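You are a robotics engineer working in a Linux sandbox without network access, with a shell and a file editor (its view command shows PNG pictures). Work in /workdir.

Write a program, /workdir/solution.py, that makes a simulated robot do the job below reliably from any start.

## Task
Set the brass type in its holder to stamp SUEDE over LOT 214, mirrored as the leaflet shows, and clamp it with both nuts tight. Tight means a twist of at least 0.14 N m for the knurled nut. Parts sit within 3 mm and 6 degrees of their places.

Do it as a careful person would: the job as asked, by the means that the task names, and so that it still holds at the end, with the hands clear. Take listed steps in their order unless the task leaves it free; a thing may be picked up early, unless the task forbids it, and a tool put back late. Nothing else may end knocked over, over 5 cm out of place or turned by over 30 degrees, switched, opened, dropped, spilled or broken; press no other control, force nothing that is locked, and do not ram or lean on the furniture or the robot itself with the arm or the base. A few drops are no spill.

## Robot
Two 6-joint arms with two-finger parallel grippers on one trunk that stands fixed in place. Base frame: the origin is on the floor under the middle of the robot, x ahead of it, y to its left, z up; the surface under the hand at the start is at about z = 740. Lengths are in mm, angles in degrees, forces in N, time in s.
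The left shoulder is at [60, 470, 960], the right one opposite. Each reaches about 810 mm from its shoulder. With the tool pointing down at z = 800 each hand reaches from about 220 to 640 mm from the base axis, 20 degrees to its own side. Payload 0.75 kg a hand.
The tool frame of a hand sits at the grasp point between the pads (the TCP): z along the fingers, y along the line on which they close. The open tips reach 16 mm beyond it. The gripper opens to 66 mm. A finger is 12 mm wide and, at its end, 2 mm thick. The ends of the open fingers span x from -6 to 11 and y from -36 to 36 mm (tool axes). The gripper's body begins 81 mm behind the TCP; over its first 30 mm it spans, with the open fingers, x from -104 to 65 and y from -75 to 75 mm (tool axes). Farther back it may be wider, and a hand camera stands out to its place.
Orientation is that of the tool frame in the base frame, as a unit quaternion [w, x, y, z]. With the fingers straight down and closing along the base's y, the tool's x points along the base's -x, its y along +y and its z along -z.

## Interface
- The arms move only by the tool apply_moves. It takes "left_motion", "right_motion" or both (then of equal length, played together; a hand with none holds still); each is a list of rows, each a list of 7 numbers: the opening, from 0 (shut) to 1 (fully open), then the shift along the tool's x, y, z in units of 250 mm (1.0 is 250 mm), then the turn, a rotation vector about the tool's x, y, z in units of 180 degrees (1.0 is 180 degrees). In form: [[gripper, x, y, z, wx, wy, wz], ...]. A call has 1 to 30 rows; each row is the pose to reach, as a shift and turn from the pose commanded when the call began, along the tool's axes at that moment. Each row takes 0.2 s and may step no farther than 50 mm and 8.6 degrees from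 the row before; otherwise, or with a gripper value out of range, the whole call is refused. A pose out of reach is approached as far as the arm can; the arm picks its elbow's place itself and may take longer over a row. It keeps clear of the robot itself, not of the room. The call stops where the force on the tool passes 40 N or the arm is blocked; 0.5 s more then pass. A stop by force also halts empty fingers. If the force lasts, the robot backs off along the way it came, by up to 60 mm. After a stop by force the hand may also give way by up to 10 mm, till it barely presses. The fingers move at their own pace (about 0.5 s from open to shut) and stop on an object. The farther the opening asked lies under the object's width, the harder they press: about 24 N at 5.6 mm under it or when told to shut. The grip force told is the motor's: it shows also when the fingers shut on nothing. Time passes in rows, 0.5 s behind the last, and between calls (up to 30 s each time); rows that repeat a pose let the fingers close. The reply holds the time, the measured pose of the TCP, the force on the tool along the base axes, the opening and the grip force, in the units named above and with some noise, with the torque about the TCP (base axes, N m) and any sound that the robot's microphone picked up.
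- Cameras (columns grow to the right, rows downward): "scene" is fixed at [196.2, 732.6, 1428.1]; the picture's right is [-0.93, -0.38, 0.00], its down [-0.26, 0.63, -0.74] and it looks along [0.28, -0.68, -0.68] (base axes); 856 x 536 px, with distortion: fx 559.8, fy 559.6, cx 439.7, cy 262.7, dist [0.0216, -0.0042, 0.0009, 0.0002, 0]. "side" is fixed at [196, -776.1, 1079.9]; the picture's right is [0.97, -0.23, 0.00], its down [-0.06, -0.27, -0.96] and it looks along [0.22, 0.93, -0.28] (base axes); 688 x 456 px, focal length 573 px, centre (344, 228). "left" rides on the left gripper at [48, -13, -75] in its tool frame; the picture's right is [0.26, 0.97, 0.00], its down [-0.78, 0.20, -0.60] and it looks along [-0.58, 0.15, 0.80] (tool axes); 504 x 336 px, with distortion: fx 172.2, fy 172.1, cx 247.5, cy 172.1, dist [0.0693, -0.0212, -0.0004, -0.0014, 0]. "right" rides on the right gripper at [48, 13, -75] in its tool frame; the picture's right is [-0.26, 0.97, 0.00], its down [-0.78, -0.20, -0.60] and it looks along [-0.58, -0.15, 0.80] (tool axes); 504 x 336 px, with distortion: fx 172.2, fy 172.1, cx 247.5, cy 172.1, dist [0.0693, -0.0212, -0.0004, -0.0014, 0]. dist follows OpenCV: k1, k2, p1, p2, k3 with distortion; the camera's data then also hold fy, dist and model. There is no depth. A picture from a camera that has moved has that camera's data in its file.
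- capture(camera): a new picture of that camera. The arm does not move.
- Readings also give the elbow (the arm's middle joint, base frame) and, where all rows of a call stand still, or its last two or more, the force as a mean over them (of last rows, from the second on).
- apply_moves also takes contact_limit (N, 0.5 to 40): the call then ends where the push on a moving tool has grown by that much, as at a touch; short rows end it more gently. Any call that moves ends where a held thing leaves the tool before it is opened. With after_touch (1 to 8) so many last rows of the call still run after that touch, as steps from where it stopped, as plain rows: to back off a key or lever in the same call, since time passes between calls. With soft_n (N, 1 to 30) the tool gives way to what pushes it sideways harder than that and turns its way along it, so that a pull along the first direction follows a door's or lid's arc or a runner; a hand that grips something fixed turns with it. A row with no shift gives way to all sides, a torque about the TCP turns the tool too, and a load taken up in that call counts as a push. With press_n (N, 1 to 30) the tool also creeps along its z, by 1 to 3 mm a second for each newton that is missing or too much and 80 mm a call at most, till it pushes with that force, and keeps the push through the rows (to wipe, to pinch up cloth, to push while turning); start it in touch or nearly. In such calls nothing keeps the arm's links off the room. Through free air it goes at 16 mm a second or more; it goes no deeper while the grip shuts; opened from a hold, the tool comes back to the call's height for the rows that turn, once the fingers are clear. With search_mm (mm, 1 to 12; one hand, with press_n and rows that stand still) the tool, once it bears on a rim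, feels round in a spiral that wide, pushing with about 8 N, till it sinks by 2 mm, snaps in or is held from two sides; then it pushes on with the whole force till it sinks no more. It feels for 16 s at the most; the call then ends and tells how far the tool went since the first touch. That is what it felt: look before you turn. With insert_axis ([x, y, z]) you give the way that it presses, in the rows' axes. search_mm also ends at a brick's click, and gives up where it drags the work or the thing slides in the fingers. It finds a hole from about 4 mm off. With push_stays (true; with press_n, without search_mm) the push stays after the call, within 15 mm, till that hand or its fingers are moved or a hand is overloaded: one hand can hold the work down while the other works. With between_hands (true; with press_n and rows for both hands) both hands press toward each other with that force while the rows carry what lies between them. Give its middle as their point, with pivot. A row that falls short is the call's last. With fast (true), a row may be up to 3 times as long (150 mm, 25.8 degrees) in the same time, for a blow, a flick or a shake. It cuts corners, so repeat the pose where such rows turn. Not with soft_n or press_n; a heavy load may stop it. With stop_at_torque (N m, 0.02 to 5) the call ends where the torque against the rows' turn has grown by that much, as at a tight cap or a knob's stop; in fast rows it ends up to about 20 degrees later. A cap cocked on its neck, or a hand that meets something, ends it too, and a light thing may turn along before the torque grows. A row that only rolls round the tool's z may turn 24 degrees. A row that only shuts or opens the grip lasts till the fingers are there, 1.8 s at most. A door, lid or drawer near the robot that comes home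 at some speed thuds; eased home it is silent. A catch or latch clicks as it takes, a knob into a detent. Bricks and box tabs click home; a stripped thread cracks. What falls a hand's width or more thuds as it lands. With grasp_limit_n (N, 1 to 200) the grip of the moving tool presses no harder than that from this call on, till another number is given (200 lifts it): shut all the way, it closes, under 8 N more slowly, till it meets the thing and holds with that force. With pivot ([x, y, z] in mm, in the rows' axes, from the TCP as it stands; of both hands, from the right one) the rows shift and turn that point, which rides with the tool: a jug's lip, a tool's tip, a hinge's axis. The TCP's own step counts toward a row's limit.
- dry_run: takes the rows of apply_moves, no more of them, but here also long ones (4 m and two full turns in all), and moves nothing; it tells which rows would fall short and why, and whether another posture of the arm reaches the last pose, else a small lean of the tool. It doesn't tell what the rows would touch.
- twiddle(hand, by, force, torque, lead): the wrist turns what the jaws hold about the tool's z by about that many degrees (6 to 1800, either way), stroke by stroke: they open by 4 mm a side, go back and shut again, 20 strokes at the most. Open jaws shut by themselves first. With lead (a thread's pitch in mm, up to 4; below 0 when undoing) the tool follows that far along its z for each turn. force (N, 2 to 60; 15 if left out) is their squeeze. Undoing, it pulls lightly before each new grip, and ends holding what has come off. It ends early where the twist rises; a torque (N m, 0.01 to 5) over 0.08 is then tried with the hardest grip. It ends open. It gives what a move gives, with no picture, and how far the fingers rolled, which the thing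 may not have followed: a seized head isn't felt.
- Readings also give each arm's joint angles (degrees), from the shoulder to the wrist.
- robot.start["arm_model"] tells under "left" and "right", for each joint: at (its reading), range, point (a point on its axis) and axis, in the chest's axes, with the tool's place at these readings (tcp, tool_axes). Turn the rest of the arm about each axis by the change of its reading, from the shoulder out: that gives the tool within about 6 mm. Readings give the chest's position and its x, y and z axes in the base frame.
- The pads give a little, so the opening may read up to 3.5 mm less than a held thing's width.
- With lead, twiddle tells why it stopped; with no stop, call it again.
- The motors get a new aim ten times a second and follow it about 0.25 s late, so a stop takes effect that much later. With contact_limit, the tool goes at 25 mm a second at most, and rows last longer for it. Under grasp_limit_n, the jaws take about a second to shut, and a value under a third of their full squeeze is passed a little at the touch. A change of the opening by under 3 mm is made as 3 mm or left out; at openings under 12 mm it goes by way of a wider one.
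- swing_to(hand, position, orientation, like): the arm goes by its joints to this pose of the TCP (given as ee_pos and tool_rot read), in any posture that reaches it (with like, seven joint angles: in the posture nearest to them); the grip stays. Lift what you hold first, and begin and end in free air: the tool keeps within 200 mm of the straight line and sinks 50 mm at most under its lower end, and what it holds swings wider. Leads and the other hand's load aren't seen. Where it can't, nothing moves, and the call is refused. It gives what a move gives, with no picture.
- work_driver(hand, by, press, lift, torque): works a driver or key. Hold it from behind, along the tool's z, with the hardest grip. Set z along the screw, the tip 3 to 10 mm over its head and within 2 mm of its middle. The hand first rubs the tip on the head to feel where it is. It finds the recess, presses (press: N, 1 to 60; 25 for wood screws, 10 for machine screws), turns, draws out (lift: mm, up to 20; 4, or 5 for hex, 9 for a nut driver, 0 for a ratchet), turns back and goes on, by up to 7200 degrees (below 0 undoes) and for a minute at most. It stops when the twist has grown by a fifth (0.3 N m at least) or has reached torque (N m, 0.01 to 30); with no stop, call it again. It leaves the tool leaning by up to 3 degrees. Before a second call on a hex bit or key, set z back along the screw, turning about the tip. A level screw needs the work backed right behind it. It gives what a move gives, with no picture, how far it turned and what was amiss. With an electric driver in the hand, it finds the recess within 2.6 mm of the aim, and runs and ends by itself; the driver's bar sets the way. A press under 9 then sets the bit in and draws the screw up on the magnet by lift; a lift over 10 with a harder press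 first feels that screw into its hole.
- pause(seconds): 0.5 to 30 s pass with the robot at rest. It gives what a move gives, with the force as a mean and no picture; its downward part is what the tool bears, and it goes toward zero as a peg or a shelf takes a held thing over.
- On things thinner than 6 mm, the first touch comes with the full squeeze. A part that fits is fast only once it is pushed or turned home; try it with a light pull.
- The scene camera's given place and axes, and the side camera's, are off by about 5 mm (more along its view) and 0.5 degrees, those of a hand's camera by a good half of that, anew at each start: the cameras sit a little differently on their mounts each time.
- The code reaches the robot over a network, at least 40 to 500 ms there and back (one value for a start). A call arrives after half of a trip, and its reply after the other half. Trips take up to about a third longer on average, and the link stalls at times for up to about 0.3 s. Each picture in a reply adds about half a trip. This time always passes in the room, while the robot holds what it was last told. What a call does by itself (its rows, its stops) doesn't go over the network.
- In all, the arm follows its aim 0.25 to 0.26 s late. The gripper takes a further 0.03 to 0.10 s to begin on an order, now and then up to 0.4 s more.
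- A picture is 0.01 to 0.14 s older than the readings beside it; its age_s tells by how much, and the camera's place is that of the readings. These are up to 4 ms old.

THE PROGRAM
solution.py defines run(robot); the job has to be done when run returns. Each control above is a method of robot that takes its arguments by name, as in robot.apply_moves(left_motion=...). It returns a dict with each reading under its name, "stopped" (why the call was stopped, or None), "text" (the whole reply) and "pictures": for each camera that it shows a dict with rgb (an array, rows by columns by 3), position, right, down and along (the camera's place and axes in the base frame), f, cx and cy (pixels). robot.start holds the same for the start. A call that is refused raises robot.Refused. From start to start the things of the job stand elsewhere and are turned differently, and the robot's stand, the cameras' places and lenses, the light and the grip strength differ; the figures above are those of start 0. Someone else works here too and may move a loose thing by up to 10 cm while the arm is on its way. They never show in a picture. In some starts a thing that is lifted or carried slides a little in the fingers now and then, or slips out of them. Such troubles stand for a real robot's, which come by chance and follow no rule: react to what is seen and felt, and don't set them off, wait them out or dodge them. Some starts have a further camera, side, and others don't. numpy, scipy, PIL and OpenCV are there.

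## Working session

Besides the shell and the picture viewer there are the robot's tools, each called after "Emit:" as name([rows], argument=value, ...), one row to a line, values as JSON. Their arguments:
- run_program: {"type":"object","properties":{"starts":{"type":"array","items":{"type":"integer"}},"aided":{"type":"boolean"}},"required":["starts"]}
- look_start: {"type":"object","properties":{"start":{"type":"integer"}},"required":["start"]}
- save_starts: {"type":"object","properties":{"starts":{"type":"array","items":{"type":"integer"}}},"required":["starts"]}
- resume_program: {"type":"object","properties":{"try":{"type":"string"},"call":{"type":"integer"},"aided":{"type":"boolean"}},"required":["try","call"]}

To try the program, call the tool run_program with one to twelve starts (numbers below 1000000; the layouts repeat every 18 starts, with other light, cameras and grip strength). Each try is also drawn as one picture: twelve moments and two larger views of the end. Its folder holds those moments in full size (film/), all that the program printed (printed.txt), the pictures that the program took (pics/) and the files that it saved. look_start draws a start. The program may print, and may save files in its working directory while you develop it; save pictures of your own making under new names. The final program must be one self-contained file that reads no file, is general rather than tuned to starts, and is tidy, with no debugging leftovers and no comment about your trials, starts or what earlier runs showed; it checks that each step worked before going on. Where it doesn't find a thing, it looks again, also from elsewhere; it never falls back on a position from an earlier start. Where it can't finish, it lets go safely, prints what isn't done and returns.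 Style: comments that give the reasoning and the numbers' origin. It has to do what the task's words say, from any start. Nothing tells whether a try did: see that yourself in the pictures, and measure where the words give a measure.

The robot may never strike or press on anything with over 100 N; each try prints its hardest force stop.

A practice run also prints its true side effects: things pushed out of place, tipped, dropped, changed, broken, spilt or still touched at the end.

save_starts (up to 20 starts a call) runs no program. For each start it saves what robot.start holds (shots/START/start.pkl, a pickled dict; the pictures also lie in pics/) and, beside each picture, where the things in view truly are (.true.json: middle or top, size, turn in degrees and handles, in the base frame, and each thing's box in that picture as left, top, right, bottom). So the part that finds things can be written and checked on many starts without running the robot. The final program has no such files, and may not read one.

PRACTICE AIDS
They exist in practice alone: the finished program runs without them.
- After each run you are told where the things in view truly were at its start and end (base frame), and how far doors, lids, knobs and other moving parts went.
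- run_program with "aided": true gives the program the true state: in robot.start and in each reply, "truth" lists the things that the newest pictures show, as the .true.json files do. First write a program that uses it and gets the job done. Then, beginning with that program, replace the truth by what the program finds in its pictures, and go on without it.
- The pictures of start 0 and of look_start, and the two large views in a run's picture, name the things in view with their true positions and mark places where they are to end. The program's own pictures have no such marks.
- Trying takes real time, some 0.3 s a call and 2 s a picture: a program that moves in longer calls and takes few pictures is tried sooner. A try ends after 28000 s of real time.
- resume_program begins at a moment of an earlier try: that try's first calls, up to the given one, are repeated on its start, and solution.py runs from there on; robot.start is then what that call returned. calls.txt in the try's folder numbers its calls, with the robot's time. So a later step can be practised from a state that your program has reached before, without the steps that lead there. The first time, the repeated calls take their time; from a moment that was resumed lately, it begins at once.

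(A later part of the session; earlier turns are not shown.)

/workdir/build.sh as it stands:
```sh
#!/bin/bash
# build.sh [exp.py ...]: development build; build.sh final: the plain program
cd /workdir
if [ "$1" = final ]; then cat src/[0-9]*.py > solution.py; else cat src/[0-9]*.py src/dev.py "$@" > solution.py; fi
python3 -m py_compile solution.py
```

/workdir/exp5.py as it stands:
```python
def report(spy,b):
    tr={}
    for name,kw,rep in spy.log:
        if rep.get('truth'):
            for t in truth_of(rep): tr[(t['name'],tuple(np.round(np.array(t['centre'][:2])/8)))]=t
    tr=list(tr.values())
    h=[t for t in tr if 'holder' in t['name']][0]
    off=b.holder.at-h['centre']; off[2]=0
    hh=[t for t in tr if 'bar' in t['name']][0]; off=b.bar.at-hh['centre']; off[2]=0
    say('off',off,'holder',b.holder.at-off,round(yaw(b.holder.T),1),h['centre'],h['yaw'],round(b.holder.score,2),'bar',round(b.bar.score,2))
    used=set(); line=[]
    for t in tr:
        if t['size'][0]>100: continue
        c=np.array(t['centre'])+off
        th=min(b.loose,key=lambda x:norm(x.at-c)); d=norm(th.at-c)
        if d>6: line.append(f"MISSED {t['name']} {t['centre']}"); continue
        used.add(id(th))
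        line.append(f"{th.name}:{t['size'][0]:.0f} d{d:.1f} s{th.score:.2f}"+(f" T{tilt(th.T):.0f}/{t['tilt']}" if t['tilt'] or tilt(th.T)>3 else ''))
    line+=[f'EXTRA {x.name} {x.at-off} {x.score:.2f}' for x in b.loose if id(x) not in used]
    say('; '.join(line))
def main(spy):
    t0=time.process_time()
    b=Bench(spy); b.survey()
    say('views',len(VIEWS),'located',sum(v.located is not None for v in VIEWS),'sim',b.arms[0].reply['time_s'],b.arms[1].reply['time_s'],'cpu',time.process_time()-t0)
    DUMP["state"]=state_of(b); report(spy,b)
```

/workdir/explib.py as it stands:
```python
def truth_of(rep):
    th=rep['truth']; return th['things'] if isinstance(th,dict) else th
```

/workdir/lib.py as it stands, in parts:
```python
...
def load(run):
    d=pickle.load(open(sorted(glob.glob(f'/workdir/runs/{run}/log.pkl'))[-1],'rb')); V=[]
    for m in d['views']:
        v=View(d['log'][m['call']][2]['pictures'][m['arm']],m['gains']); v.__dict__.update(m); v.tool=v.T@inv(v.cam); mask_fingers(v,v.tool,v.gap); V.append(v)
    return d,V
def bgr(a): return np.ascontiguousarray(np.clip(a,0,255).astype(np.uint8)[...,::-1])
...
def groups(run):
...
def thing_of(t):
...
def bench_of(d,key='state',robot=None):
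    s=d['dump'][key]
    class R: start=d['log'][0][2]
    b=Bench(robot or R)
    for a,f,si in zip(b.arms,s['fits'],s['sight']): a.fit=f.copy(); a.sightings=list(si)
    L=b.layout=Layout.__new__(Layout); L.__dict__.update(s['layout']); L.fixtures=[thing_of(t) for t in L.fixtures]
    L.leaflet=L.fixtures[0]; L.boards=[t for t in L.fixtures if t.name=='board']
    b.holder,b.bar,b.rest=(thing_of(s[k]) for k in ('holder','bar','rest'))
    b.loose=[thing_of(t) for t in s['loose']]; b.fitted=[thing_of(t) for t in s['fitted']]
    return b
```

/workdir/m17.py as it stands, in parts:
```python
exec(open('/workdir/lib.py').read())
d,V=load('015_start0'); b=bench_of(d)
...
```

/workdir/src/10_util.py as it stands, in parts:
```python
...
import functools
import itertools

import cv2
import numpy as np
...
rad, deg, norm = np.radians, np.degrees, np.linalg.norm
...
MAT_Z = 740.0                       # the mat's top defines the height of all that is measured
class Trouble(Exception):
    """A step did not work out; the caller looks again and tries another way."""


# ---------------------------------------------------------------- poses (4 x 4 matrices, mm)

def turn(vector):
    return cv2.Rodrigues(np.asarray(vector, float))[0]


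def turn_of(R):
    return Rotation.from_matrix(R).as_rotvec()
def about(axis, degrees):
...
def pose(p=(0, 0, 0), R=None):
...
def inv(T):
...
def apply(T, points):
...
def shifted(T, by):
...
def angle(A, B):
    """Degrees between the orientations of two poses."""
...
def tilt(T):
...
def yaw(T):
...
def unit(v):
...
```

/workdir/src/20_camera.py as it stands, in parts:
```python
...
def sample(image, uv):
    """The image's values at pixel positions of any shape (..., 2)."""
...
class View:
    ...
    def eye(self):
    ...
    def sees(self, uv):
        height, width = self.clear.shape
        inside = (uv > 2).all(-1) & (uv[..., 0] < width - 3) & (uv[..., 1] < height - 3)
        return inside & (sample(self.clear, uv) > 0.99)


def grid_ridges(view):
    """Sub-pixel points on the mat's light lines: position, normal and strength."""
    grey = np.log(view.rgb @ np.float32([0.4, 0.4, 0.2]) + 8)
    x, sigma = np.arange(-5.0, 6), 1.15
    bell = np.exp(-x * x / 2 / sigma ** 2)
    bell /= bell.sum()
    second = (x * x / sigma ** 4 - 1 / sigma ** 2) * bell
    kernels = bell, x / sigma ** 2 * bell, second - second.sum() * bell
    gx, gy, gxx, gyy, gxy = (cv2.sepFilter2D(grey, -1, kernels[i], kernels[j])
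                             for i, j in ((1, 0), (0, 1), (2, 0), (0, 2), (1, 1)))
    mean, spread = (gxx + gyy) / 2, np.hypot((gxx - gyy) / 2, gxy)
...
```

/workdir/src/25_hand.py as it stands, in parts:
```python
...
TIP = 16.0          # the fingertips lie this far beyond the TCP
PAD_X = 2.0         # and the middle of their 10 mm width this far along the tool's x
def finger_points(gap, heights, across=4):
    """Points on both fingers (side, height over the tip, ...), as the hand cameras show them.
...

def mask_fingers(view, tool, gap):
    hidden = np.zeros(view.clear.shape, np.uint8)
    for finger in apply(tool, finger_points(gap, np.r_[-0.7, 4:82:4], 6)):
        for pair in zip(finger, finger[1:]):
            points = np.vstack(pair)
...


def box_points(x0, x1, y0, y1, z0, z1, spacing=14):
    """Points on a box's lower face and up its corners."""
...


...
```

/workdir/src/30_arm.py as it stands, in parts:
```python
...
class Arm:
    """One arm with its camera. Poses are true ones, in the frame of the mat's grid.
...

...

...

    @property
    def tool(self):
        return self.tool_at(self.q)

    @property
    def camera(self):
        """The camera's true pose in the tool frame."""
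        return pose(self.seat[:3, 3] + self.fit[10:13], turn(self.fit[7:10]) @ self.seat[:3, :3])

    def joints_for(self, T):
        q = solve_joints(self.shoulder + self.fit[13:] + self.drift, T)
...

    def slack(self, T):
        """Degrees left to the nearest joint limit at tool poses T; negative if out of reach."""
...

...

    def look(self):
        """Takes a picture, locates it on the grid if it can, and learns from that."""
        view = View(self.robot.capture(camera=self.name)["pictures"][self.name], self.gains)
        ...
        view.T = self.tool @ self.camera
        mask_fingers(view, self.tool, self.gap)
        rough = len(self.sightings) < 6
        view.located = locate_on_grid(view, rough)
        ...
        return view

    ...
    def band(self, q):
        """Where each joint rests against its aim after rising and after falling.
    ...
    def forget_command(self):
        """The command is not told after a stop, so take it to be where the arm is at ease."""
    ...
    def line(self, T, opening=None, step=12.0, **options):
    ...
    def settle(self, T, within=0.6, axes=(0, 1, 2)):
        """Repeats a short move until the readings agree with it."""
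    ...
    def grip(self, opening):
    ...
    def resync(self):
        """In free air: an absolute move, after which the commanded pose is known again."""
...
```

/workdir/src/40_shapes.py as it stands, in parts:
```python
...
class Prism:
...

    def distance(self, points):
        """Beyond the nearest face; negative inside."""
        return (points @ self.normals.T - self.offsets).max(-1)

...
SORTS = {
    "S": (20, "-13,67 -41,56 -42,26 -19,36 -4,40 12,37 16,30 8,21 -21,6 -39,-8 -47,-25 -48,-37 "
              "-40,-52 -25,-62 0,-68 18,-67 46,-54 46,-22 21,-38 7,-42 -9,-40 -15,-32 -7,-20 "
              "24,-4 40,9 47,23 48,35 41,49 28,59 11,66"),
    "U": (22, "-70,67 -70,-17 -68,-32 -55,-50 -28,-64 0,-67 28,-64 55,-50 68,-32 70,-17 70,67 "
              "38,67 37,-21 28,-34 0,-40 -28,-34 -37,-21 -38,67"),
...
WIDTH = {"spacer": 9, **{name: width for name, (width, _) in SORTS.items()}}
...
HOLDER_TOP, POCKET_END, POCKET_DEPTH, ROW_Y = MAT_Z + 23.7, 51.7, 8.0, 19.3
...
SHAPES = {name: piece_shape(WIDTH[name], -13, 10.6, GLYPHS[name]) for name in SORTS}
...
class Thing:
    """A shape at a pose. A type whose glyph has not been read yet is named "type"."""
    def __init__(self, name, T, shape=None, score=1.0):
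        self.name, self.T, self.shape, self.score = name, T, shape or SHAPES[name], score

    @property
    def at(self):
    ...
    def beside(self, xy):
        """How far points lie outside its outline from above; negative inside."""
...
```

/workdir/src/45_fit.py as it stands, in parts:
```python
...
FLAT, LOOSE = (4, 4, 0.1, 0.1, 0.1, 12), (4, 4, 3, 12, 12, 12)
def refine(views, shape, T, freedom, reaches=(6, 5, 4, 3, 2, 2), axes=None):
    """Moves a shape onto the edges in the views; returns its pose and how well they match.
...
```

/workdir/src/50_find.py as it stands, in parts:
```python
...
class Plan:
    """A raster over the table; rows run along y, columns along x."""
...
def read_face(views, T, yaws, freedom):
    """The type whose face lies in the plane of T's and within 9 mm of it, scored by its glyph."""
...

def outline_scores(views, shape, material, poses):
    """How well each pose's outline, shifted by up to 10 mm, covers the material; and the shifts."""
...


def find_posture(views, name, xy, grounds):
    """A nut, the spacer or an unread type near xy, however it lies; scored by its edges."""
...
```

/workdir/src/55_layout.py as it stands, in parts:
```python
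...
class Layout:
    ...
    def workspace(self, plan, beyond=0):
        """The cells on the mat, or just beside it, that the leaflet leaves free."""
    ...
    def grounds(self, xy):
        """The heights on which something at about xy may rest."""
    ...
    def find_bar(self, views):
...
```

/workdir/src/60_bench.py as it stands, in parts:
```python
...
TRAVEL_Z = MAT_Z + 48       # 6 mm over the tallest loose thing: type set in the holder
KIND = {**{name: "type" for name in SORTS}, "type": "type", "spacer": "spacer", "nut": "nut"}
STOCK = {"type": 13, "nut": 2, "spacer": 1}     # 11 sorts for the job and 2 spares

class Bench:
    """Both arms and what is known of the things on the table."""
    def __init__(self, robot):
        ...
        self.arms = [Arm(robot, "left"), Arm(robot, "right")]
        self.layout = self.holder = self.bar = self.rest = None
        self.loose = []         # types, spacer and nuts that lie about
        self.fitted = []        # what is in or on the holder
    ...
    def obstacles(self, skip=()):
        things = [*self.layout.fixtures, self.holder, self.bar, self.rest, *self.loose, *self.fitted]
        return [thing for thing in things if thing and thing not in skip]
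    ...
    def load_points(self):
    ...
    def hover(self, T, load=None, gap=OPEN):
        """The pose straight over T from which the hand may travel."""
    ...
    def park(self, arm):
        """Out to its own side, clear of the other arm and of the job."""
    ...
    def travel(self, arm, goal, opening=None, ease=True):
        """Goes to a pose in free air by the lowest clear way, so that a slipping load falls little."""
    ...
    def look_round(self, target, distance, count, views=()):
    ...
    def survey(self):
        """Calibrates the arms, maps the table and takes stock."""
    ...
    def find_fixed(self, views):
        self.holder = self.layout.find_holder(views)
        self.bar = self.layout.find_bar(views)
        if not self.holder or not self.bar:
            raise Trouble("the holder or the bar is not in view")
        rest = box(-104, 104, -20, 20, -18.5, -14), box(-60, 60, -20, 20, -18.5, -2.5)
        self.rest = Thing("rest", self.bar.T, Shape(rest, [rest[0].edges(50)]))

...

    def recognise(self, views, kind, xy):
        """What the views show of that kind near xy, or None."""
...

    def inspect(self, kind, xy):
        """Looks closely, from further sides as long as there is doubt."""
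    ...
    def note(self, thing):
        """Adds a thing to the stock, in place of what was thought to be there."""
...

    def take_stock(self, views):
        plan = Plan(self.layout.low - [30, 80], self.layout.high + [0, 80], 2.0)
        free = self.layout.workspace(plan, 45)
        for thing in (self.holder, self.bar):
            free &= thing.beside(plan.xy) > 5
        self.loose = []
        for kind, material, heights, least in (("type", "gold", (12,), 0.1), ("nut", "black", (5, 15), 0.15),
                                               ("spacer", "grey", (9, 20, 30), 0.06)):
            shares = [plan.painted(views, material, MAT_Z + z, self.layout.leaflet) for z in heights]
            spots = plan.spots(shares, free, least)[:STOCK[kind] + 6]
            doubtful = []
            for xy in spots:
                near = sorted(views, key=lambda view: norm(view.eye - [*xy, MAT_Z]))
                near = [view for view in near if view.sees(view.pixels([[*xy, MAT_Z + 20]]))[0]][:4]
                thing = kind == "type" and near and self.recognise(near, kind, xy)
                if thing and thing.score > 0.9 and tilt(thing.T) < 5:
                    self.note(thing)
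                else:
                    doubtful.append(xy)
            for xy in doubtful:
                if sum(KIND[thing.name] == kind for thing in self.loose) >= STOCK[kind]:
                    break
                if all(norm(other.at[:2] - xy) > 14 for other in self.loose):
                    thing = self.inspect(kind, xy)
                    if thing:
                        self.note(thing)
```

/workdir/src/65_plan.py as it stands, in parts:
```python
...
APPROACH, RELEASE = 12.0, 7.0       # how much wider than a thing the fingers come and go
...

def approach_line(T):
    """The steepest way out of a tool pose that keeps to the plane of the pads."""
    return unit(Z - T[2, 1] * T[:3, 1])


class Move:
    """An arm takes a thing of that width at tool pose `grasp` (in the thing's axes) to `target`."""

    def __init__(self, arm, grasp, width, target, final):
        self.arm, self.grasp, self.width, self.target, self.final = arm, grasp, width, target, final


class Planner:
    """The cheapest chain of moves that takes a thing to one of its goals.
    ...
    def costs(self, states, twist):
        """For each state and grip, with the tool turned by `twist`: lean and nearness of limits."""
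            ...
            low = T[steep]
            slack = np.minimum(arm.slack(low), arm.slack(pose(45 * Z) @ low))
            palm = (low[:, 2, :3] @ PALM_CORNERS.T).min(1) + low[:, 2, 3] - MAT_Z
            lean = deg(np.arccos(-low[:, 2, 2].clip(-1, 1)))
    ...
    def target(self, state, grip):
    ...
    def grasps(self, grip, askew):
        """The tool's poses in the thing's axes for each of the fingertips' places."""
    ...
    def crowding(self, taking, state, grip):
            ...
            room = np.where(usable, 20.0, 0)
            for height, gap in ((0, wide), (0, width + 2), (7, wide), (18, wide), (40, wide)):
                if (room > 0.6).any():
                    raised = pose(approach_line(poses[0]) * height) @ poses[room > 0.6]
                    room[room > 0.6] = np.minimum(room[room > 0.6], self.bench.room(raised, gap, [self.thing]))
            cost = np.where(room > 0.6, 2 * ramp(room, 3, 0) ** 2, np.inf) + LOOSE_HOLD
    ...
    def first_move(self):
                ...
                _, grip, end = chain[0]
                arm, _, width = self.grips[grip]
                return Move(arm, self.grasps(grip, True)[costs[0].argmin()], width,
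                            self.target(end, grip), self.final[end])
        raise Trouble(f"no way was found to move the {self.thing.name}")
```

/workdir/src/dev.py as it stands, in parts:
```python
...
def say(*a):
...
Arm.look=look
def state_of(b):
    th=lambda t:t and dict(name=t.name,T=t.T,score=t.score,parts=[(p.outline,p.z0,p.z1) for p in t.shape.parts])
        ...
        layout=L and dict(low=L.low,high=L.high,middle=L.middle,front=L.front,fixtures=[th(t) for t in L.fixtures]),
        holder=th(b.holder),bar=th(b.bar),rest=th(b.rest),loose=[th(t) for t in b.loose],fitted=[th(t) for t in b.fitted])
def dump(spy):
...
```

```bash
cd /workdir && python3 - <<'EOF'
s=open('/workdir/src/65_plan.py').read()
s=s.replace('''def approach_line(T):
    """The steepest way out of a tool pose that keeps to the plane of the pads."""
    return unit(Z - T[2, 1] * T[:3, 1])


''','')
s=s.replace('''    """An arm takes a thing of that width at tool pose `grasp` (in the thing's axes) to `target`."""

    def __init__(self, arm, grasp, width, target, final):
        self.arm, self.grasp, self.width, self.target, self.final = arm, grasp, width, target, final
''','''    """An arm takes a thing at the tool pose `grasp` and brings it to `target`."""

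    arm: Arm
    grasp: np.ndarray       # in the thing's axes, like the line of closing
    line: np.ndarray
    width: float
    target: np.ndarray
    rest: np.ndarray        # where the thing comes to rest from there
    final: bool
''').replace("class Move:","class Move(NamedTuple):")
s=s.replace('''            slack = np.minimum(arm.slack(low), arm.slack(pose(45 * Z) @ low))
''','''            slack = arm.slack(np.array([low, pose(45 * Z) @ low, low @ pose(-45 * Z)])).min(0)
''')
s=s.replace('''            for height, gap in ((0, wide), (0, width + 2), (7, wide), (18, wide), (40, wide)):
                if (room > 0.6).any():
                    raised = pose(approach_line(poses[0]) * height) @ poses[room > 0.6]
''','''            # The open hand comes and goes along its fingers, the loaded one straight up and down.
            for height, (way, gap) in itertools.product((0, 7, 18, 35), ((-poses[0, :3, 2], wide), (Z, width + 2))):
                if (room > 0.6).any():
                    raised = pose(way * height) @ poses[room > 0.6]
''')
s=s.replace('''                arm, _, width = self.grips[grip]
                return Move(arm, self.grasps(grip, True)[costs[0].argmin()], width,
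                            self.target(end, grip), self.final[end])''','''                arm, frame, width = self.grips[grip]
                return Move(arm, self.grasps(grip, True)[costs[0].argmin()], frame[:3, 1], width,
                            self.target(end, grip), self.states[end], self.final[end])''')
open('/workdir/src/65_plan.py','w').write(s)
s=open('/workdir/src/10_util.py').read()
s=s.replace("import itertools\n","import itertools\nfrom typing import NamedTuple\n")
open('/workdir/src/10_util.py','w').write(s)

s=open('/workdir/src/20_camera.py').read()
s=s.replace('''        return inside & (sample(self.clear, uv) > 0.99)
''','''        return inside & (sample(self.clear, uv) > 0.99)

    def without(self, solids):
        """The same view, less what the convex solids (each given by its corners) cover."""
        hidden = np.zeros(self.clear.shape, np.uint8)
        for corners in solids:
            corners = corners[(corners - self.eye) @ self.T[:3, 2] > 4]
            if len(corners) > 2:
                cv2.fillConvexPoly(hidden, cv2.convexHull(self.pixels(corners).astype(np.int32)), 1)
        view = copy.copy(self)
        view.clear = self.clear * (1 - cv2.dilate(hidden, np.ones((3, 3))))
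        return view
''')
open('/workdir/src/20_camera.py','w').write(s)
s=open('/workdir/src/25_hand.py').read()
a,b=s.index('def mask_fingers'),s.index('def box_points')
s=s[:a]+'''def finger_solids(tool, gap):
    slices = apply(tool, finger_points(gap, np.r_[-0.7, 4:82:4], 6))
    return [np.vstack(pair) for finger in slices for pair in zip(finger, finger[1:])]


'''+s[b:]
open('/workdir/src/25_hand.py','w').write(s)
s=open('/workdir/src/30_arm.py').read()
s=s.replace("        mask_fingers(view, self.tool, self.gap)\n","        view = view.without(finger_solids(self.tool, self.gap))\n")
s=s.replace('''    def look(self):
        """Takes a picture, locates it on the grid if it can, and learns from that."""''','''    def look(self):
        """Takes a picture, locates it on the grid if it can, and learns from that."""''')
open('/workdir/src/30_arm.py','w').write(s)
s=open('/workdir/lib.py').read()
s=s.replace("mask_fingers(v,v.tool,v.gap); V.append(v)","V.append(v.without(finger_solids(v.tool,v.gap)))")
open('/workdir/lib.py','w').write(s)
s=open('/workdir/src/40_shapes.py').read()
s=s.replace('''    def distance(self, points):
        return self.shape.distance(apply(inv(self.T), points))
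''','''    @property
    def solids(self):
        return [apply(self.T, part.corners) for part in self.shape.parts]

    def moved(self, by):
        return Thing(self.name, by @ self.T, self.shape, self.score)

    def distance(self, points):
        return self.shape.distance(apply(inv(self.T), points))
''')
open('/workdir/src/40_shapes.py','w').write(s)

s=open('/workdir/src/60_bench.py').read()
a=s.index('    def take_stock(')
s=s[:a]+'''    def take_stock(self, views):
        plan = Plan(self.layout.low - [30, 80], self.layout.high + [0, 80], 2.0)
        free = self.layout.workspace(plan, 45)
        for thing in (self.holder, self.bar):
            free &= thing.beside(plan.xy) > 5
        def painted(material, z):
            return plan.painted(views, material, MAT_Z + z, self.layout.leaflet)
        spots = {"type": plan.spots([(painted("gold", 12) + painted("brass", 12)) / 2], free, 0.1),
                 "nut": plan.spots([painted("black", z) for z in (5, 15)], free, 0.15),
                 "spacer": plan.spots([painted("grey", z) for z in (9, 20, 30)], free, 0.06)}
        self.loose = []
        for xy in spots["type"][:STOCK["type"] + 6]:
            near = sorted(views, key=lambda view: norm(view.eye - [*xy, MAT_Z]))
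            near = [view for view in near if view.sees(view.pixels([[*xy, MAT_Z + 20]]))[0]][:4]
            thing = near and self.read_upright(near, xy)
            if thing:
                self.note(thing)
        for kind in ("nut", "type", "spacer"):
            fresh = [xy for xy in spots[kind] if self.unclaimed(xy)]
            for xy in fresh[:self.lacking(kind) + 5]:
                thing = self.lacking(kind) > 0 and self.unclaimed(xy) and self.inspect(kind, xy)
                if thing:
                    self.note(thing)

    def unclaimed(self, xy):
        return all(thing.beside(xy) > 5 for thing in self.loose)

    def lacking(self, kind):
        return STOCK[kind] - sum(KIND.get(thing.name) == kind for thing in self.loose + self.fitted)
'''
a,b=s.index('    def recognise('),s.index('    def inspect(')
s=s[:a]+'''    def read_upright(self, views, xy):
        thing = max((read_face(views, pose([*xy, ground + 13]), range(0, 360, 10), FLAT)
                     for ground in self.layout.grounds(xy)), key=lambda thing: thing.score)
        return thing if thing.score > 0.9 else None

    def recognise(self, views, kind, xy):
        """What the views show of that kind near xy, or None."""
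        thing = kind == "type" and self.read_upright(views, xy)
        if thing:
            return thing
        thing = find_posture(views, kind, xy, self.layout.grounds(xy))
        if kind == "type":
            read = read_face(views, thing.T, (0, 180), (2, 2, 2, 5, 5, 5))
            if read.score > 0.85:
                return read
        return thing if thing.score > 0.27 and looks_like(views, thing) else None

'''+s[b:]
s=s.replace('''KIND = {**{name: "type" for name in SORTS}, "type": "type", "spacer": "spacer", "nut": "nut"}\n''','')
s=s.replace("KIND.get(thing.name) == kind","thing.kind == kind")
open('/workdir/src/60_bench.py','w').write(s)
s=open('/workdir/src/40_shapes.py').read()
s=s.replace('''shape or SHAPES[name], score
''','''shape or SHAPES[name], score
        self.kind = "type" if name in SORTS else name
''')
open('/workdir/src/40_shapes.py','w').write(s)
s=open('/workdir/src/50_find.py').read()
s=s.replace('''def outline_scores(''','''def colours(views, thing):
    """The share of each material on a thing, over the views that show it."""
    points = np.vstack([solid.mean(0) + k * (solid - solid.mean(0)) for solid in thing.solids for k in (0.4, 0.7)])
    pixels = [view.pixels(points) for view in views]
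    pixels = [(view, uv[view.sees(uv)]) for view, uv in zip(views, pixels)]
    count = 255 * max(sum(len(uv) for _, uv in pixels), 1)
    return {material: sum(sample(view.classes[material], uv).sum() for view, uv in pixels if len(uv)) / count
            for material in views[0].classes}


def looks_like(views, thing):
    share = colours(views, thing)
    return {"type": share["gold"] > 0.15 and share["brass"] > 0.4,
            "nut": share["black"] > 0.45 and share["gold"] < 0.15,
            "spacer": share["grey"] > 0.2 and share["gold"] < 0.15,
            "bar": share["blue"] > 0.4}[thing.kind]


def outline_scores(''')
open('/workdir/src/50_find.py','w').write(s)
EOF
cat > src/70_handle.py <<'EOF'


# ---------------------------------------------------------------- taking and putting down

class Handler(Bench):
    """Moves loose things, checking by picture and by the fingers' gap at each step."""

    def screened(self, view, subject):
        """The view without the load and the small things that may stand before the subject."""
        things = [thing for thing in self.loose + self.fitted if thing is not subject]
        if subject is not self.holder:
            things = [thing for thing in things if norm(thing.at - view.eye) < norm(subject.at - view.eye)]
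        if self.held:
            things.append(self.held.moved(view.arm.tool))
        return view.without([solid for thing in things for solid in thing.solids])

    def confirm(self, view, thing):
        """Sharpens a thing's pose from a close picture; False if it is not there any more."""
        views = [self.screened(view, thing)]
        level = tilt(thing.T) < 3
        if thing.name in SORTS and level:
            seen = read_face(views, thing.T, (-10, 0, 10), FLAT)
            T, there = seen.T, seen.name == thing.name and seen.score > 0.85
        else:
            T, score = refine(views, thing.shape, thing.T, FLAT if level else (3, 3, 0.3, 2, 2, 6), axes=np.eye(3))
            there = score > 0.22 and looks_like(views, Thing(thing.name, T, thing.shape))
        if there:
            thing.T = T
        return there

    def take(self, thing, move):
        """Picks a thing up. Returns False, with the hand still empty, if it lies otherwise than planned."""
        arm, planned = move.arm, thing.T
        self.travel(arm, self.hover(thing.T @ move.grasp @ pose(-30 * Z)), move.width + APPROACH)
        if not self.confirm(arm.look(), thing):
            raise Lost(thing)
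        if norm((thing.T - planned)[:3, 3]) > 3 or angle(thing.T, planned) > 4 and thing.kind != "nut":
            return False
        if thing.kind == "nut":         # its turn about its own axis means nothing
            thing.T = pose(thing.at, planned[:3, :3])
        goal = thing.T @ move.grasp
        arm.line(goal @ pose(-30 * Z), ease=False)
        arm.line(goal, step=8)
        if norm((arm.tool - goal)[:3, 3]) > 4:
            raise Lost(thing)
        arm.settle(goal, 0.8)
        arm.grip(0)
        if not move.width - 4.5 < arm.gap < move.width + 1.5:
            raise Lost(thing)

        # The pads centre the thing and turn it flat to them.
        T = inv(arm.tool) @ thing.T
        R = turn(np.cross(T[:3, :3] @ move.line, Y))
        T = pose(PAD_X * X + TIP * Z, R) @ pose(-PAD_X * X - TIP * Z) @ T
        self.held = Thing(thing.name, shifted(T, -T[1, 3] * Y), thing.shape)
        self.loose.remove(thing)
        arm.line(self.hover(arm.tool, self.load_points(), arm.gap), ease=False)
        return True

    def check_load(self, view):
        """Measures how the load sits in the fingers now, for it may have slid or swung."""
        tool = view.arm.tool
        T, score = refine([view], self.held.shape, tool @ self.held.T, (1, 0.7, 1, 1, 6, 1), axes=tool[:3, :3])
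        self.held.T, self.held.score = inv(tool) @ T, score

    def let_go(self, width):
        arm = self.active
        arm.grip(width + RELEASE)
        thing, self.held = self.held.moved(arm.tool), None
        arm.line(arm.tool @ pose(-30 * Z), step=10, ease=False)
        return thing

    def put_down(self, move):
        arm = move.arm
        self.travel(arm, self.hover(move.target @ inv(self.held.T), self.load_points(), arm.gap))
        self.check_load(arm.look())
        goal = move.target @ inv(self.held.T)
        arm.line(shifted(goal, 6 * Z), ease=False)
        arm.line(shifted(goal, -0.3 * Z), step=3, free=False)
        thing = self.let_go(move.width)
        thing.T = pose([*thing.at[:2], move.rest[2, 3]], move.rest[:3, :3])
        self.loose.append(thing)
        arm.line(self.hover(arm.tool, gap=arm.gap))
        if not self.confirm(arm.look(), thing):
            raise Lost(thing)
        return thing

    def fetch(self, thing, goals, lean_cost=1.0):
        """Brings a thing into the hand, in a grip that suits one of its goals; returns that move."""
        for _ in range(8):
            move = Planner(self, thing, goals, lean_cost).first_move()
            if self.take(thing, move):
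                if move.final:
                    return move
                thing = self.put_down(move)
        raise Trouble(f"the {thing.name} does not come to lie well")

    def check_holder(self, views):
        """Follows the holder, which may have shifted, and all that is in it."""
        views = [self.screened(view, self.holder) for view in views]
        T, score = refine(views, self.holder.shape, self.holder.T, FLAT)
        self.holder.score = score
        for thing in self.fitted:
            thing.T = T @ inv(self.holder.T) @ thing.T
        self.holder.T = T
EOF
cat >> src/10_util.py <<'EOF'
EOF
python3 - <<'EOF'
s=open('/workdir/src/10_util.py').read()
s=s.replace('''tries another way."""
''','''tries another way."""


class Lost(Trouble):
    """A thing is not where it was thought to be."""

    def __init__(self, thing):
        super().__init__(f"the {thing.name} is not where it was expected")
        self.thing = thing
''')
open('/workdir/src/10_util.py','w').write(s)
EOF
cat > src/80_job.py <<'EOF'


# ---------------------------------------------------------------- the job

# The leaflet's two lines, with the red stripe toward the setter: each is set from right to left.
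LINES = {ROW_Y: ("S", "U", "E", "D", "E"), -ROW_Y: ("L", "O", "T", "spacer", "2", "1", "4")}


class Job(Handler):

    def seat(self, name, y, edge):
        """A piece's place in the holder's axes, with its right side at x = edge."""
        return pose([edge - WIDTH[name] / 2, y, -POCKET_DEPTH - SHAPES[name].corners[:, 2].min()])

    def set_piece(self, thing, y, edge, last):
        seat = self.seat(thing.name, y, edge)
        seats = [seat] + [seat @ pose(R=about(Z, 180))] * (thing.name in ("O", "1", "spacer"))
        move = self.fetch(thing, [self.holder.T @ T for T in seats])
        arm, seat = move.arm, inv(self.holder.T) @ move.target

        def tool_for(dx, dy, dz):
            return self.holder.T @ shifted(seat, [dx, dy, dz]) @ inv(self.held.T)

        def offset():
            return (inv(self.holder.T) @ arm.tool @ self.held.T - seat)[:3, 3]

        self.travel(arm, self.hover(tool_for(-3, 0, 0), self.load_points(), arm.gap))
        view = arm.look()
        before = self.held.T
        self.check_load(view)
        self.check_holder([view])
        say(thing.name, arm.name, 'lean', round(180 - tilt(arm.tool)), 'gap', arm.gap, 'load', (self.held.T - before)[:3, 3], deg(turn_of(self.held.T[:3, :3] @ before[:3, :3].T)), round(self.held.score, 2), 'holder', self.holder.at, round(yaw(self.holder.T), 2), round(self.holder.score, 2), view.located is not None)
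        for dy in (0, 0.7, -0.7, 1.4, -1.4):
            over = tool_for(-3, dy, POCKET_DEPTH + 2)
            arm.line(over)
            arm.settle(over, 0.5)
            a = offset()
            dx = -3
            if last:
                dx = 1.5
                arm.line(tool_for(dx, dy, POCKET_DEPTH + 1.5), step=2, free=False)
                say('  pushed', offset())
            arm.line(tool_for(dx, dy, -1.5), step=3, free=False)
            say('  over', a, 'down', offset(), arm.reply[arm.name + '_wrist_force'])
            if offset()[2] < 3:
                break
        if not last:
            arm.line(tool_for(2.5, 0, 0.7), step=2, free=False)
            say('  slid', offset(), arm.reply[arm.name + '_wrist_force'])
            arm.line(tool_for(offset()[0], 0, -0.5), step=2, free=False)
        thing = self.let_go(move.width)
        self.fitted.append(thing)
        arm.line(self.hover(arm.tool, gap=arm.gap))
        view = arm.look()
        self.check_holder([view])
        seen = refine([self.screened(view, thing)], thing.shape, self.holder.T @ seat, (2, 1, 1, 2, 2, 3))
        thing.T = seen[0]
        local = inv(self.holder.T) @ thing.T
        say('  seen', (local - seat)[:3, 3], deg(turn_of(local[:3, :3] @ seat[:3, :3].T)), round(seen[1], 2), 'holder', self.holder.at, round(yaw(self.holder.T), 2))

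    def set_lines(self):
        for y, names in LINES.items():
            edge = POCKET_END
            for k, name in enumerate(names):
                thing = next(thing for thing in self.loose if thing.name == name)
                self.set_piece(thing, y, edge, k == len(names) - 1)
                edge -= WIDTH[name]
EOF
cat > exp6.py <<'EOF'
def main(spy):
    b=Job(spy); b.survey(); DUMP['state']=state_of(b); report(spy,b)
    b.set_lines(); DUMP['lines']=state_of(b); DUMP['command']=[a.command for a in b.arms]
    b.look_round(b.holder.at,130,3)
    for a in b.arms: b.park(a)
EOF
python3 - <<'EOF'
s=open('/workdir/exp5.py').read()
open('/workdir/explib.py','a').write(s[:s.index('def main')])
EOF
./build.sh explib.py exp6.py
cat > m18.py <<'EOF'
exec(open('/workdir/lib.py').read())
for run in ('012_start17','012_start5','012_start1','011_start6'):
    G,V=groups(run)
    for t,c,vs in G:
        if vs and t['size'][0]<100:
            k={'brass type':'type','knurled nut':'nut','spacer block':'spacer'}[t['name']]
            if k=='type' and not t['tilt'] and run!='012_start17': continue
            th=find_posture(vs[:3],k,c[:2],[740.,750.]); s=colours(vs[:3],th)
            print(run,k,t['tilt'],round(th.score,2),{m:round(float(s[m]),2) for m in ('gold','brass','black','grey')},looks_like(vs[:3],th))
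EOF
python3 m18.py
```

```text
012_start17 type 33 0.36 {'gold': 0.89, 'brass': 0.99, 'black': 0.0, 'grey': 0.0} True
012_start17 spacer 0 0.5 {'gold': 0.0, 'brass': 0.17, 'black': 0.0, 'grey': 0.63} True
012_start5 type 99 0.44 {'gold': 0.99, 'brass': 1.0, 'black': 0.0, 'grey': 0.0} True
012_start5 spacer 0 0.35 {'gold': 0.0, 'brass': 0.15, 'black': 0.09, 'grey': 0.65} True
012_start1 type 90 0.58 {'gold': 0.96, 'brass': 1.0, 'black': 0.0, 'grey': 0.0} True
012_start1 spacer 0 0.47 {'gold': 0.0, 'brass': 0.0, 'black': 0.01, 'grey': 0.55} True
012_start1 type 90 0.58 {'gold': 0.96, 'brass': 1.0, 'black': 0.0, 'grey': 0.0} True
011_start6 type 90 0.43 {'gold': 0.88, 'brass': 1.0, 'black': 0.03, 'grey': 0.0} True
011_start6 spacer 0 0.61 {'gold': 0.0, 'brass': 0.0, 'black': 0.02, 'grey': 0.67} True
011_start6 nut 90 0.51 {'gold': 0.0, 'brass': 0.77, 'black': 0.89, 'grey': 0.0} True
```

Emit:
run_program(starts=[0], aided=true)

```text
start 0: the program ran to its end; ended at 330 s after 141 calls; force stops 0; side effects: none; picture: runs/016_start0/film.png
truly, at the start (base frame, mm): type holder middle [375.0, 50.0, 759.0], turned -8.0 degrees; brass type middle [342.0, -41.0, 753.0], turned 138.0 degrees; brass type middle [538.0, 245.0, 753.0], turned 177.0 degrees; brass type middle [587.0, -142.0, 753.0], turned -11.0 degrees; brass type middle [541.0, 339.0, 753.0], turned -7.0 degrees; brass type middle [281.0, 394.0, 753.0], turned -89.0 degrees; brass type middle [315.0, -152.0, 753.0], turned -3.0 degrees; brass type middle [329.0, 293.0, 753.0], turned 4.0 degrees; brass type middle [521.0, -95.0, 753.0], turned -120.0 degrees; spacer block middle [484.0, 307.0, 750.0], turned -131.0 degrees; brass type middle [308.0, 201.0, 753.0], turned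 -166.0 degrees; brass type middle [512.0, -155.0, 753.0], turned 16.0 degrees; brass type middle [363.0, 155.0, 753.0], turned 41.0 degrees; clamp bar middle [535.0, 70.0, 758.0], turned -90.0 degrees; knurled nut middle [467.0, 413.0, 751.0], turned -118.0 degrees; knurled nut middle [388.0, -304.0, 744.0], turned 95.0 degrees
truly, at the end (base frame, mm): type holder middle [375.0, 50.0, 759.0], turned -8.0 degrees; brass type middle [420.0, 66.0, 769.0], turned -8.0 degrees; brass type middle [400.0, 70.0, 769.0], turned -8.0 degrees; brass type middle [298.0, -113.0, 753.0], turned 5.0 degrees; brass type middle [541.0, 339.0, 753.0], turned -7.0 degrees; brass type middle [281.0, 394.0, 753.0], turned -89.0 degrees; brass type middle [315.0, -152.0, 753.0], turned -3.0 degrees; brass type middle [329.0, 293.0, 753.0], turned 4.0 degrees; brass type middle [521.0, -95.0, 753.0], turned -120.0 degrees; spacer block middle [484.0, 307.0, 750.0], turned -131.0 degrees; brass type middle [308.0, 201.0, 753.0], turned -166.0 degrees; brass type middle [512.0, -155.0, 753.0], turned 16.0 degrees; brass type middle [363.0, 155.0, 753.0], turned 41.0 degrees; clamp bar middle [535.0, 70.0, 758.0], turned -90.0 degrees; knurled nut middle [467.0, 413.0, 751.0], turned -118.0 degrees; knurled nut middle [388.0, -304.0, 744.0], turned 95.0 degrees
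EXC Lost('the E is not where it was expected')
```

```bash
cd /workdir && cat runs/016*/say.txt
```

```text
[76 184s] off [-18.81  30.37   0.  ] holder [376.35  53.52 763.45] -8.4 [375.0, 50.0, 759.0] -8.0 0.58 bar 0.49
[76 184s] S:20 d1.0 s0.95; U:22 d0.3 s0.96; E:19 d0.6 s0.96; D:22 d1.2 s0.97; E:19 d1.2 s0.96; L:15 d1.1 s0.96; O:18 d0.4 s0.95; T:16 d0.9 s0.92; spacer:9 d1.0 s0.54 T104/104; 2:15 d0.2 s0.96; 1:12 d0.9 s0.96; 4:17 d0.8 s0.95; nut:22 d0.7 s0.49 T53/50; nut:22 d1.1 s0.68; EXTRA B [ 392.68 -248.26  762.97] 0.93; EXTRA 7 [441.02 223.98 762.98] 0.97
[86 213s] S left lean 8 gap 15.2 load [-1.08 -0.31  0.28] [ 0.17 -0.24 -0.28] 0.59 holder [357.09  83.87 763.45] -8.36 0.66 True
[89 220s]   over [-2.66 -0.25  9.82] down [-2.48 -0.03  0.82] [3.0, -1.9, -1.4]
[90 222s]   slid [ 0.61 -0.51  0.04] [-9.1, 8.4, -1.5]
[95 229s]   seen [0.6  0.19 0.43] [ 2.53 -0.58 -0.88] 0.59 holder [357.15  83.88 763.46] -8.34
[107 255s] U left lean 8 gap 15.2 load [ 0.87 -0.21  0.8 ] [ 0.25  0.58 -0.14] 0.64 holder [357.49  83.95 763.48] -8.37 0.78 True
[112 266s]   over [-3.92  0.06 10.21] down [-3.55 -0.    0.38] [-0.5, -1.7, -1.0]
[113 268s]   slid [ 1.31 -0.19  1.51] [-4.5, 4.5, -2.7]
[118 275s]   seen [ 0.79 -0.51  0.39] [-2.28 -0.35  0.56] 0.64 holder [357.53  83.94 763.51] -8.33
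[141 329s] Traceback (most recent call last):
  File "solution.py", line 1752, in run
    try: main(spy)
         ~~~~^^^^^
  File "solution.py", line 1780, in main
    b.set_lines(); DUMP['lines']=state_of(b); DUMP['command']=[a.command for a in b.arms]
    ~~~~~~~~~~~^^
  File "solution.py", line 1721, in set_lines
    self.set_piece(thing, y, edge, k == len(names) - 1)
    ~~~~~~~~~~~~~~^^^^^^^^^^^^^^^^^^^^^^^^^^^^^^^^^^^^^
  File "solution.py", line 1673, in set_piece
    move = self.fetch(thing, [self.holder.T @ T for T in seats])
  File "solution.py", line 1642, in fetch
    if self.take(thing, move):
       ~~~~~~~~~^^^^^^^^^^^^^
  File "solution.py", line 1586, in take
    raise Lost(thing)
<run_path>.Lost: the E is not where it was expected
```

```bash
cd /workdir && ls src runs | tr '\n' ' '
cat > m19.py <<'EOF'
exec(open('/workdir/lib.py').read())
d,V=load('016_start0')
for i,(n,kw,rep) in enumerate(d['log']):
    if i>118:
        t=rep.get('truth'); t=t and (t['things'] if isinstance(t,dict) else t)
        E=[x['centre'] for x in (t or []) if x['size'][0]==19 and x['centre'][1]<30]
        print(i,n,[k for k in kw][:1],rep.get('time_s'),rep.get('right_ee_pos'),rep.get('right_finger_gap'),E if n=='capture' else '')
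ims=[cv2.resize(bgr(v.rgb),None,fx=.8,fy=.8) for v in V[-2:]]
cv2.imwrite('o.png',np.hstack(ims))
EOF
python3 m19.py
```

```text
runs: 002_start3 003_start0 005_start1 005_start2 005_start3 005_start4 005_start6 005_start8 006_start0 007_start0 008_start0 009_start0 009_start3 010_start0 010_start3 011_start14 011_start16 011_start2 011_start6 012_start1 012_start12 012_start13 012_start17 012_start5 012_start8 013_start0 013_start17 013_start5 014_start0 014_start5 015_start0 016_start0  src: 10_util.py 20_camera.py 25_hand.py 30_arm.py 40_shapes.py 45_fit.py 50_find.py 55_layout.py 60_bench.py 65_plan.py 70_handle.py 80_job.py dev.py 119 apply_moves ['left_motion'] 278.9 [266.8, -442.2, 931.8] 65.9 
120 apply_moves ['right_motion'] 285.6 [540.4, -236.9, 888.1] 28.1 
121 apply_moves ['right_motion'] 289.2 [575.2, -135.1, 810.1] 28.1 
122 capture ['camera'] None None None [[587.0, -142.0, 753.0]]
123 apply_moves ['right_motion'] 291.1 [574.3, -136.5, 796.8] 28.1 
124 apply_moves ['right_motion'] 293.5 [582.1, -138.4, 767.8] 28.1 
125 apply_moves ['right_motion'] 295.2 [582.6, -140.5, 765.7] 28.1 
126 apply_moves ['right_motion'] 297.0 [583.8, -138.4, 768.0] 28.1 
127 apply_moves ['right_motion'] 298.8 [583.3, -138.7, 766.8] 28.1 
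128 apply_moves ['right_motion'] 300.7 [583.1, -138.8, 766.5] 15.2 
129 apply_moves ['right_motion'] 302.8 [583.5, -137.7, 816.5] 15.2 
130 apply_moves ['right_motion'] 306.5 [293.2, -27.9, 817.2] 15.2 
131 capture ['camera'] None None None [[297.0, -31.0, 804.0]]
132 apply_moves ['right_motion'] 308.8 [290.4, -32.6, 773.0] 15.2 
133 apply_moves ['right_motion'] 310.4 [290.5, -31.4, 769.2] 15.2 
134 apply_moves ['right_motion'] 312.4 [290.6, -31.2, 769.2] 23.3 
135 apply_moves ['right_motion'] 313.9 [281.6, -33.2, 796.1] 23.3 
136 apply_moves ['right_motion'] 315.7 [280.0, -33.4, 806.0] 23.3 
137 capture ['camera'] None None None [[295.0, -35.0, 753.0]]
138 apply_moves ['right_motion'] 323.2 [292.7, -416.9, 934.5] 65.9 
139 apply_moves ['right_motion'] 324.8 [270.8, -439.3, 932.8] 65.9 
140 apply_moves ['left_motion'] 329.1 [269.1, -439.7, 932.3] 65.9 
141 capture ['camera'] None None None [[298.0, -113.0, 753.0]]
```

View /workdir/o.png

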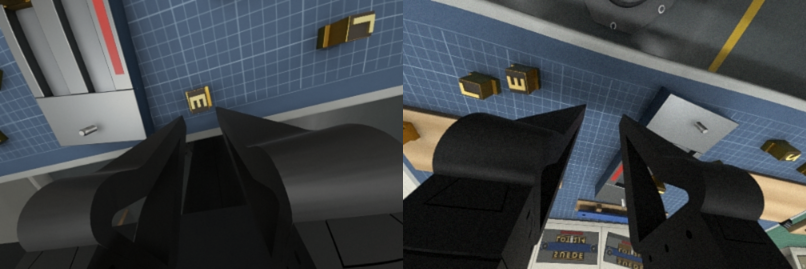

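```bash
cd /workdir && python3 - <<'EOF'
s=open('/workdir/src/60_bench.py').read()
s=s.replace("self.layout = self.holder = self.bar = self.rest = None\n        self.loose = []         # types, spacer and nuts that lie about","self.layout = self.holder = self.rest = None\n        self.loose = []         # types, spacer, bar and nuts that lie about")
s=s.replace("self.holder, self.bar, self.rest, *self.loose","self.holder, self.rest, *self.loose")
s=s.replace('''        self.bar = self.layout.find_bar(views)
        if not self.holder or not self.bar:
            raise Trouble("the holder or the bar is not in view")
''','''        bar = self.layout.find_bar(views)
        if not self.holder or not bar:
            raise Trouble("the holder or the bar is not in view")
        self.loose = [bar]
''').replace('Thing("rest", self.bar.T,','Thing("rest", bar.T,')
s=s.replace("for thing in (self.holder, self.bar):","for thing in (self.holder, self.rest):")
s=s.replace('''        self.loose = []
        for xy in spots["type"][:STOCK["type"] + 6]:''','''        for xy in [xy for xy in spots["type"] if self.unclaimed(xy)][:self.lacking("type") + 6]:''')
s=s.replace('''    def unclaimed(self''','''    def search(self, thing):
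        """Looks for a thing round the place where it was."""
        if thing in self.loose:
            self.loose.remove(thing)
        self.take_stock(self.look_round(np.array([*thing.at[:2], MAT_Z]), 170, 3))

    def unclaimed(self''')
open('/workdir/src/60_bench.py','w').write(s)
s=open('/workdir/src/dev.py').read()
s=s.replace("bar=th(b.bar),","").replace("def state_of(b):",'''FOLLOW=DUMP['follow']=[]
_follow=Arm.follow
def follow(self,path,opening=None,ease=True,free=True,**o):
    q0,b0=self.q,self.band(self.q); _follow(self,path,opening,ease,free,**o)
    FOLLOW.append(dict(call=len(self.robot.log)-1,arm=self.name,q0=q0,path=path,q=self.q,bias=self.bias.copy(),ease=ease,free=free,cmd=self.command,shoulder=self.shoulder))
Arm.follow=follow
def state_of(b):''')
open('/workdir/src/dev.py','w').write(s)
s=open('/workdir/lib.py').read()
s=s.replace("b.holder,b.bar,b.rest=(thing_of(s[k]) for k in ('holder','bar','rest'))","b.holder,b.rest=(thing_of(s[k]) for k in ('holder','rest'))").replace("b=Bench(robot or R)","b=Job(robot or R)")
open('/workdir/lib.py','w').write(s)
s=open('/workdir/explib.py').read()
s=s.replace("off=b.bar.at-hh['centre']","bar=[t for t in b.loose if t.name=='bar'][0]; off=bar.at-hh['centre']").replace("b.bar.score","bar.score").replace("if id(x) not in used]","if id(x) not in used and x.name not in ('bar','B','7')]")
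s+='''
def quick_survey(b):
    """survey without the close inspections of spacers"""
    STOCK['spacer']=0; b.survey(); STOCK['spacer']=1
def reading(arm):
    r=arm.reply; n=arm.name
    return f"F{r[n+'_wrist_force']} M{r[n+'_moment']} gap {r[n+'_finger_gap']} grip {r[n+'_grip_force']}"
def true_of(spy,word):
    return [(t['centre'],t['yaw'],t['tilt']) for t in truth_of(spy.log[-1][2]) if word in t['name']]
def extra_text(rep):
    return ' | '.join(l for l in rep['text'].split('\\n') if not l.startswith(('left','right','chest','time_s','truth')))[:400]
'''
open('/workdir/explib.py','w').write(s)
EOF
cat > exp7.py <<'EOF'
def main(spy):
    b=Job(spy); quick_survey(b); DUMP['state']=state_of(b)
    bar=[t for t in b.loose if t.name=='bar'][0]
    move=b.fetch(bar,[b.holder.T@pose([0,0,2.5],about(Z,a)) for a in (0,180)])
    arm=move.arm; say('bar',arm.name,move.grasp[:3,3],'lean',180-tilt(arm.tool),reading(arm))
    def inhand(tag):
        v=arm.look(); v.tag=tag; H=b.held.T
        T,s=refine([v],b.held.shape,arm.tool@H,(1,.7,1,8,8,1),(12,9,6,4,3,2,2),axes=arm.tool[:3,:3]); b.held.T=inv(arm.tool)@T
        DUMP[tag]=T
        say(tag,(b.held.T-H)[:3,3],deg(turn_of(b.held.T[:3,:3]@H[:3,:3].T)),round(s,2),'tilt',tilt(T),true_of(spy,'bar')); return v
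    inhand('lifted')
    seat=inv(b.holder.T)@move.target
    tool_for=lambda d: b.holder.T@shifted(seat,d)@inv(b.held.T)
    def offs():
        L=inv(b.holder.T)@arm.tool@b.held.T
        return (apply(L,[[-82,0,0],[82,0,0]])-apply(seat,[[-82,0,0],[82,0,0]])).ravel()
    b.travel(arm,b.hover(tool_for([0,0,0]),b.load_points(),arm.gap))
    b.check_holder([inhand('over')])
    arm.line(tool_for([0,0,18])); arm.settle(tool_for([0,0,18]),.4); b.check_holder([inhand('low')]); arm.settle(tool_for([0,0,18]),.4); say('offs',offs())
    for dx,dy in ((0,0),(1,0),(0,1),(-1,0),(0,-1)):
        arm.line(tool_for([dx,dy,8]),step=3,free=False); say('down',offs(),reading(arm)); inhand('down')
        if offs()[2::3].max()<12: break
    arm.line(tool_for([0,0,4]),step=3,free=False); say('down',offs(),reading(arm)); inhand('down2')
    b.fitted.append(b.let_go(move.width)); b.fitted[-1].T=move.target; arm.line(b.hover(arm.tool,gap=arm.gap)); arm.look().tag='bar set'; say(true_of(spy,'bar'))
    for x in (82,-82):
        nut=min([t for t in b.loose if t.name=='nut'],key=lambda t:tilt(t.T)%180)
        goals=[b.holder.T@pose([x,0,9.5],about(Z,a)@about(X,f)) for a in range(0,360,20) for f in (0,180)]
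        move=b.fetch(nut,goals,30); arm=move.arm; seat=inv(b.holder.T)@move.target
        b.travel(arm,b.hover(tool_for([0,0,0]),b.load_points(),arm.gap))
        v=arm.look(); v.tag='nut over'; H=b.held.T; b.check_load(v); b.check_holder([v])
        say('nut',arm.name,'lean',180-tilt(arm.tool),b.held.at,H[:3,3],b.held.score,reading(arm))
        off=lambda: (inv(b.holder.T)@arm.tool@b.held.T-seat)[:3,3]
        arm.line(tool_for([0,0,12])); arm.settle(tool_for([0,0,12]),.4); say('over',off())
        arm.line(tool_for([0,0,4]),step=2,free=False); say('on',off(),reading(arm)); arm.look().tag='nut on'; say(true_of(spy,'nut'))
        for k in range(5):
            arm.take(spy.twiddle(hand=arm.name,by=720 if k else 200,lead=1.0,torque=0.2,force=15)); say('twiddle',off(),reading(arm),extra_text(arm.reply)); arm.look().tag='tw'; say(true_of(spy,'nut'))
        b.held=None; arm.forget_command(); arm.line(shifted(arm.tool,30*Z),40); arm.resync()
    for a in b.arms: b.park(a)
EOF
./build.sh explib.py exp7.py
```

```text
(no output)
```

Emit:
run_program(starts=[0], aided=true)

```text
start 0: the program ran to its end; ended at 164 s after 69 calls; force stops 0; side effects: none; picture: runs/017_start0/film.png
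truly, at the start (base frame, mm): type holder middle [375.0, 50.0, 759.0], turned -8.0 degrees; brass type middle [342.0, -41.0, 753.0], turned 138.0 degrees; brass type middle [538.0, 245.0, 753.0], turned 177.0 degrees; brass type middle [587.0, -142.0, 753.0], turned -11.0 degrees; brass type middle [541.0, 339.0, 753.0], turned -7.0 degrees; brass type middle [281.0, 394.0, 753.0], turned -89.0 degrees; brass type middle [315.0, -152.0, 753.0], turned -3.0 degrees; brass type middle [329.0, 293.0, 753.0], turned 4.0 degrees; brass type middle [521.0, -95.0, 753.0], turned -120.0 degrees; spacer block middle [484.0, 307.0, 750.0], turned -131.0 degrees; brass type middle [308.0, 201.0, 753.0], turned -166.0 degrees; brass type middle [512.0, -155.0, 753.0], turned 16.0 degrees; brass type middle [363.0, 155.0, 753.0], turned 41.0 degrees; clamp bar middle [535.0, 70.0, 758.0], turned -90.0 degrees; knurled nut middle [467.0, 413.0, 751.0], turned -118.0 degrees; knurled nut middle [388.0, -304.0, 744.0], turned 95.0 degrees
truly, at the end (base frame, mm): type holder middle [375.0, 50.0, 759.0], turned -8.0 degrees; brass type middle [342.0, -41.0, 753.0], turned 138.0 degrees; brass type middle [538.0, 245.0, 753.0], turned 177.0 degrees; brass type middle [587.0, -142.0, 753.0], turned -11.0 degrees; brass type middle [541.0, 339.0, 753.0], turned -7.0 degrees; brass type middle [281.0, 394.0, 753.0], turned -89.0 degrees; brass type middle [315.0, -152.0, 753.0], turned -3.0 degrees; brass type middle [329.0, 293.0, 753.0], turned 4.0 degrees; brass type middle [521.0, -95.0, 753.0], turned -120.0 degrees; spacer block middle [484.0, 307.0, 750.0], turned -131.0 degrees; brass type middle [308.0, 201.0, 753.0], turned -166.0 degrees; brass type middle [512.0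, -155.0, 753.0], turned 16.0 degrees; brass type middle [363.0, 155.0, 753.0], turned 41.0 degrees; clamp bar middle [518.0, 68.0, 753.0], turned -106.0 degrees; knurled nut middle [467.0, 413.0, 751.0], turned -118.0 degrees; knurled nut middle [388.0, -304.0, 744.0], turned 95.0 degrees
EXC Trouble('the left arm was stopped: stopped in row 9 (left hand): the held thing left the tool; the c
```

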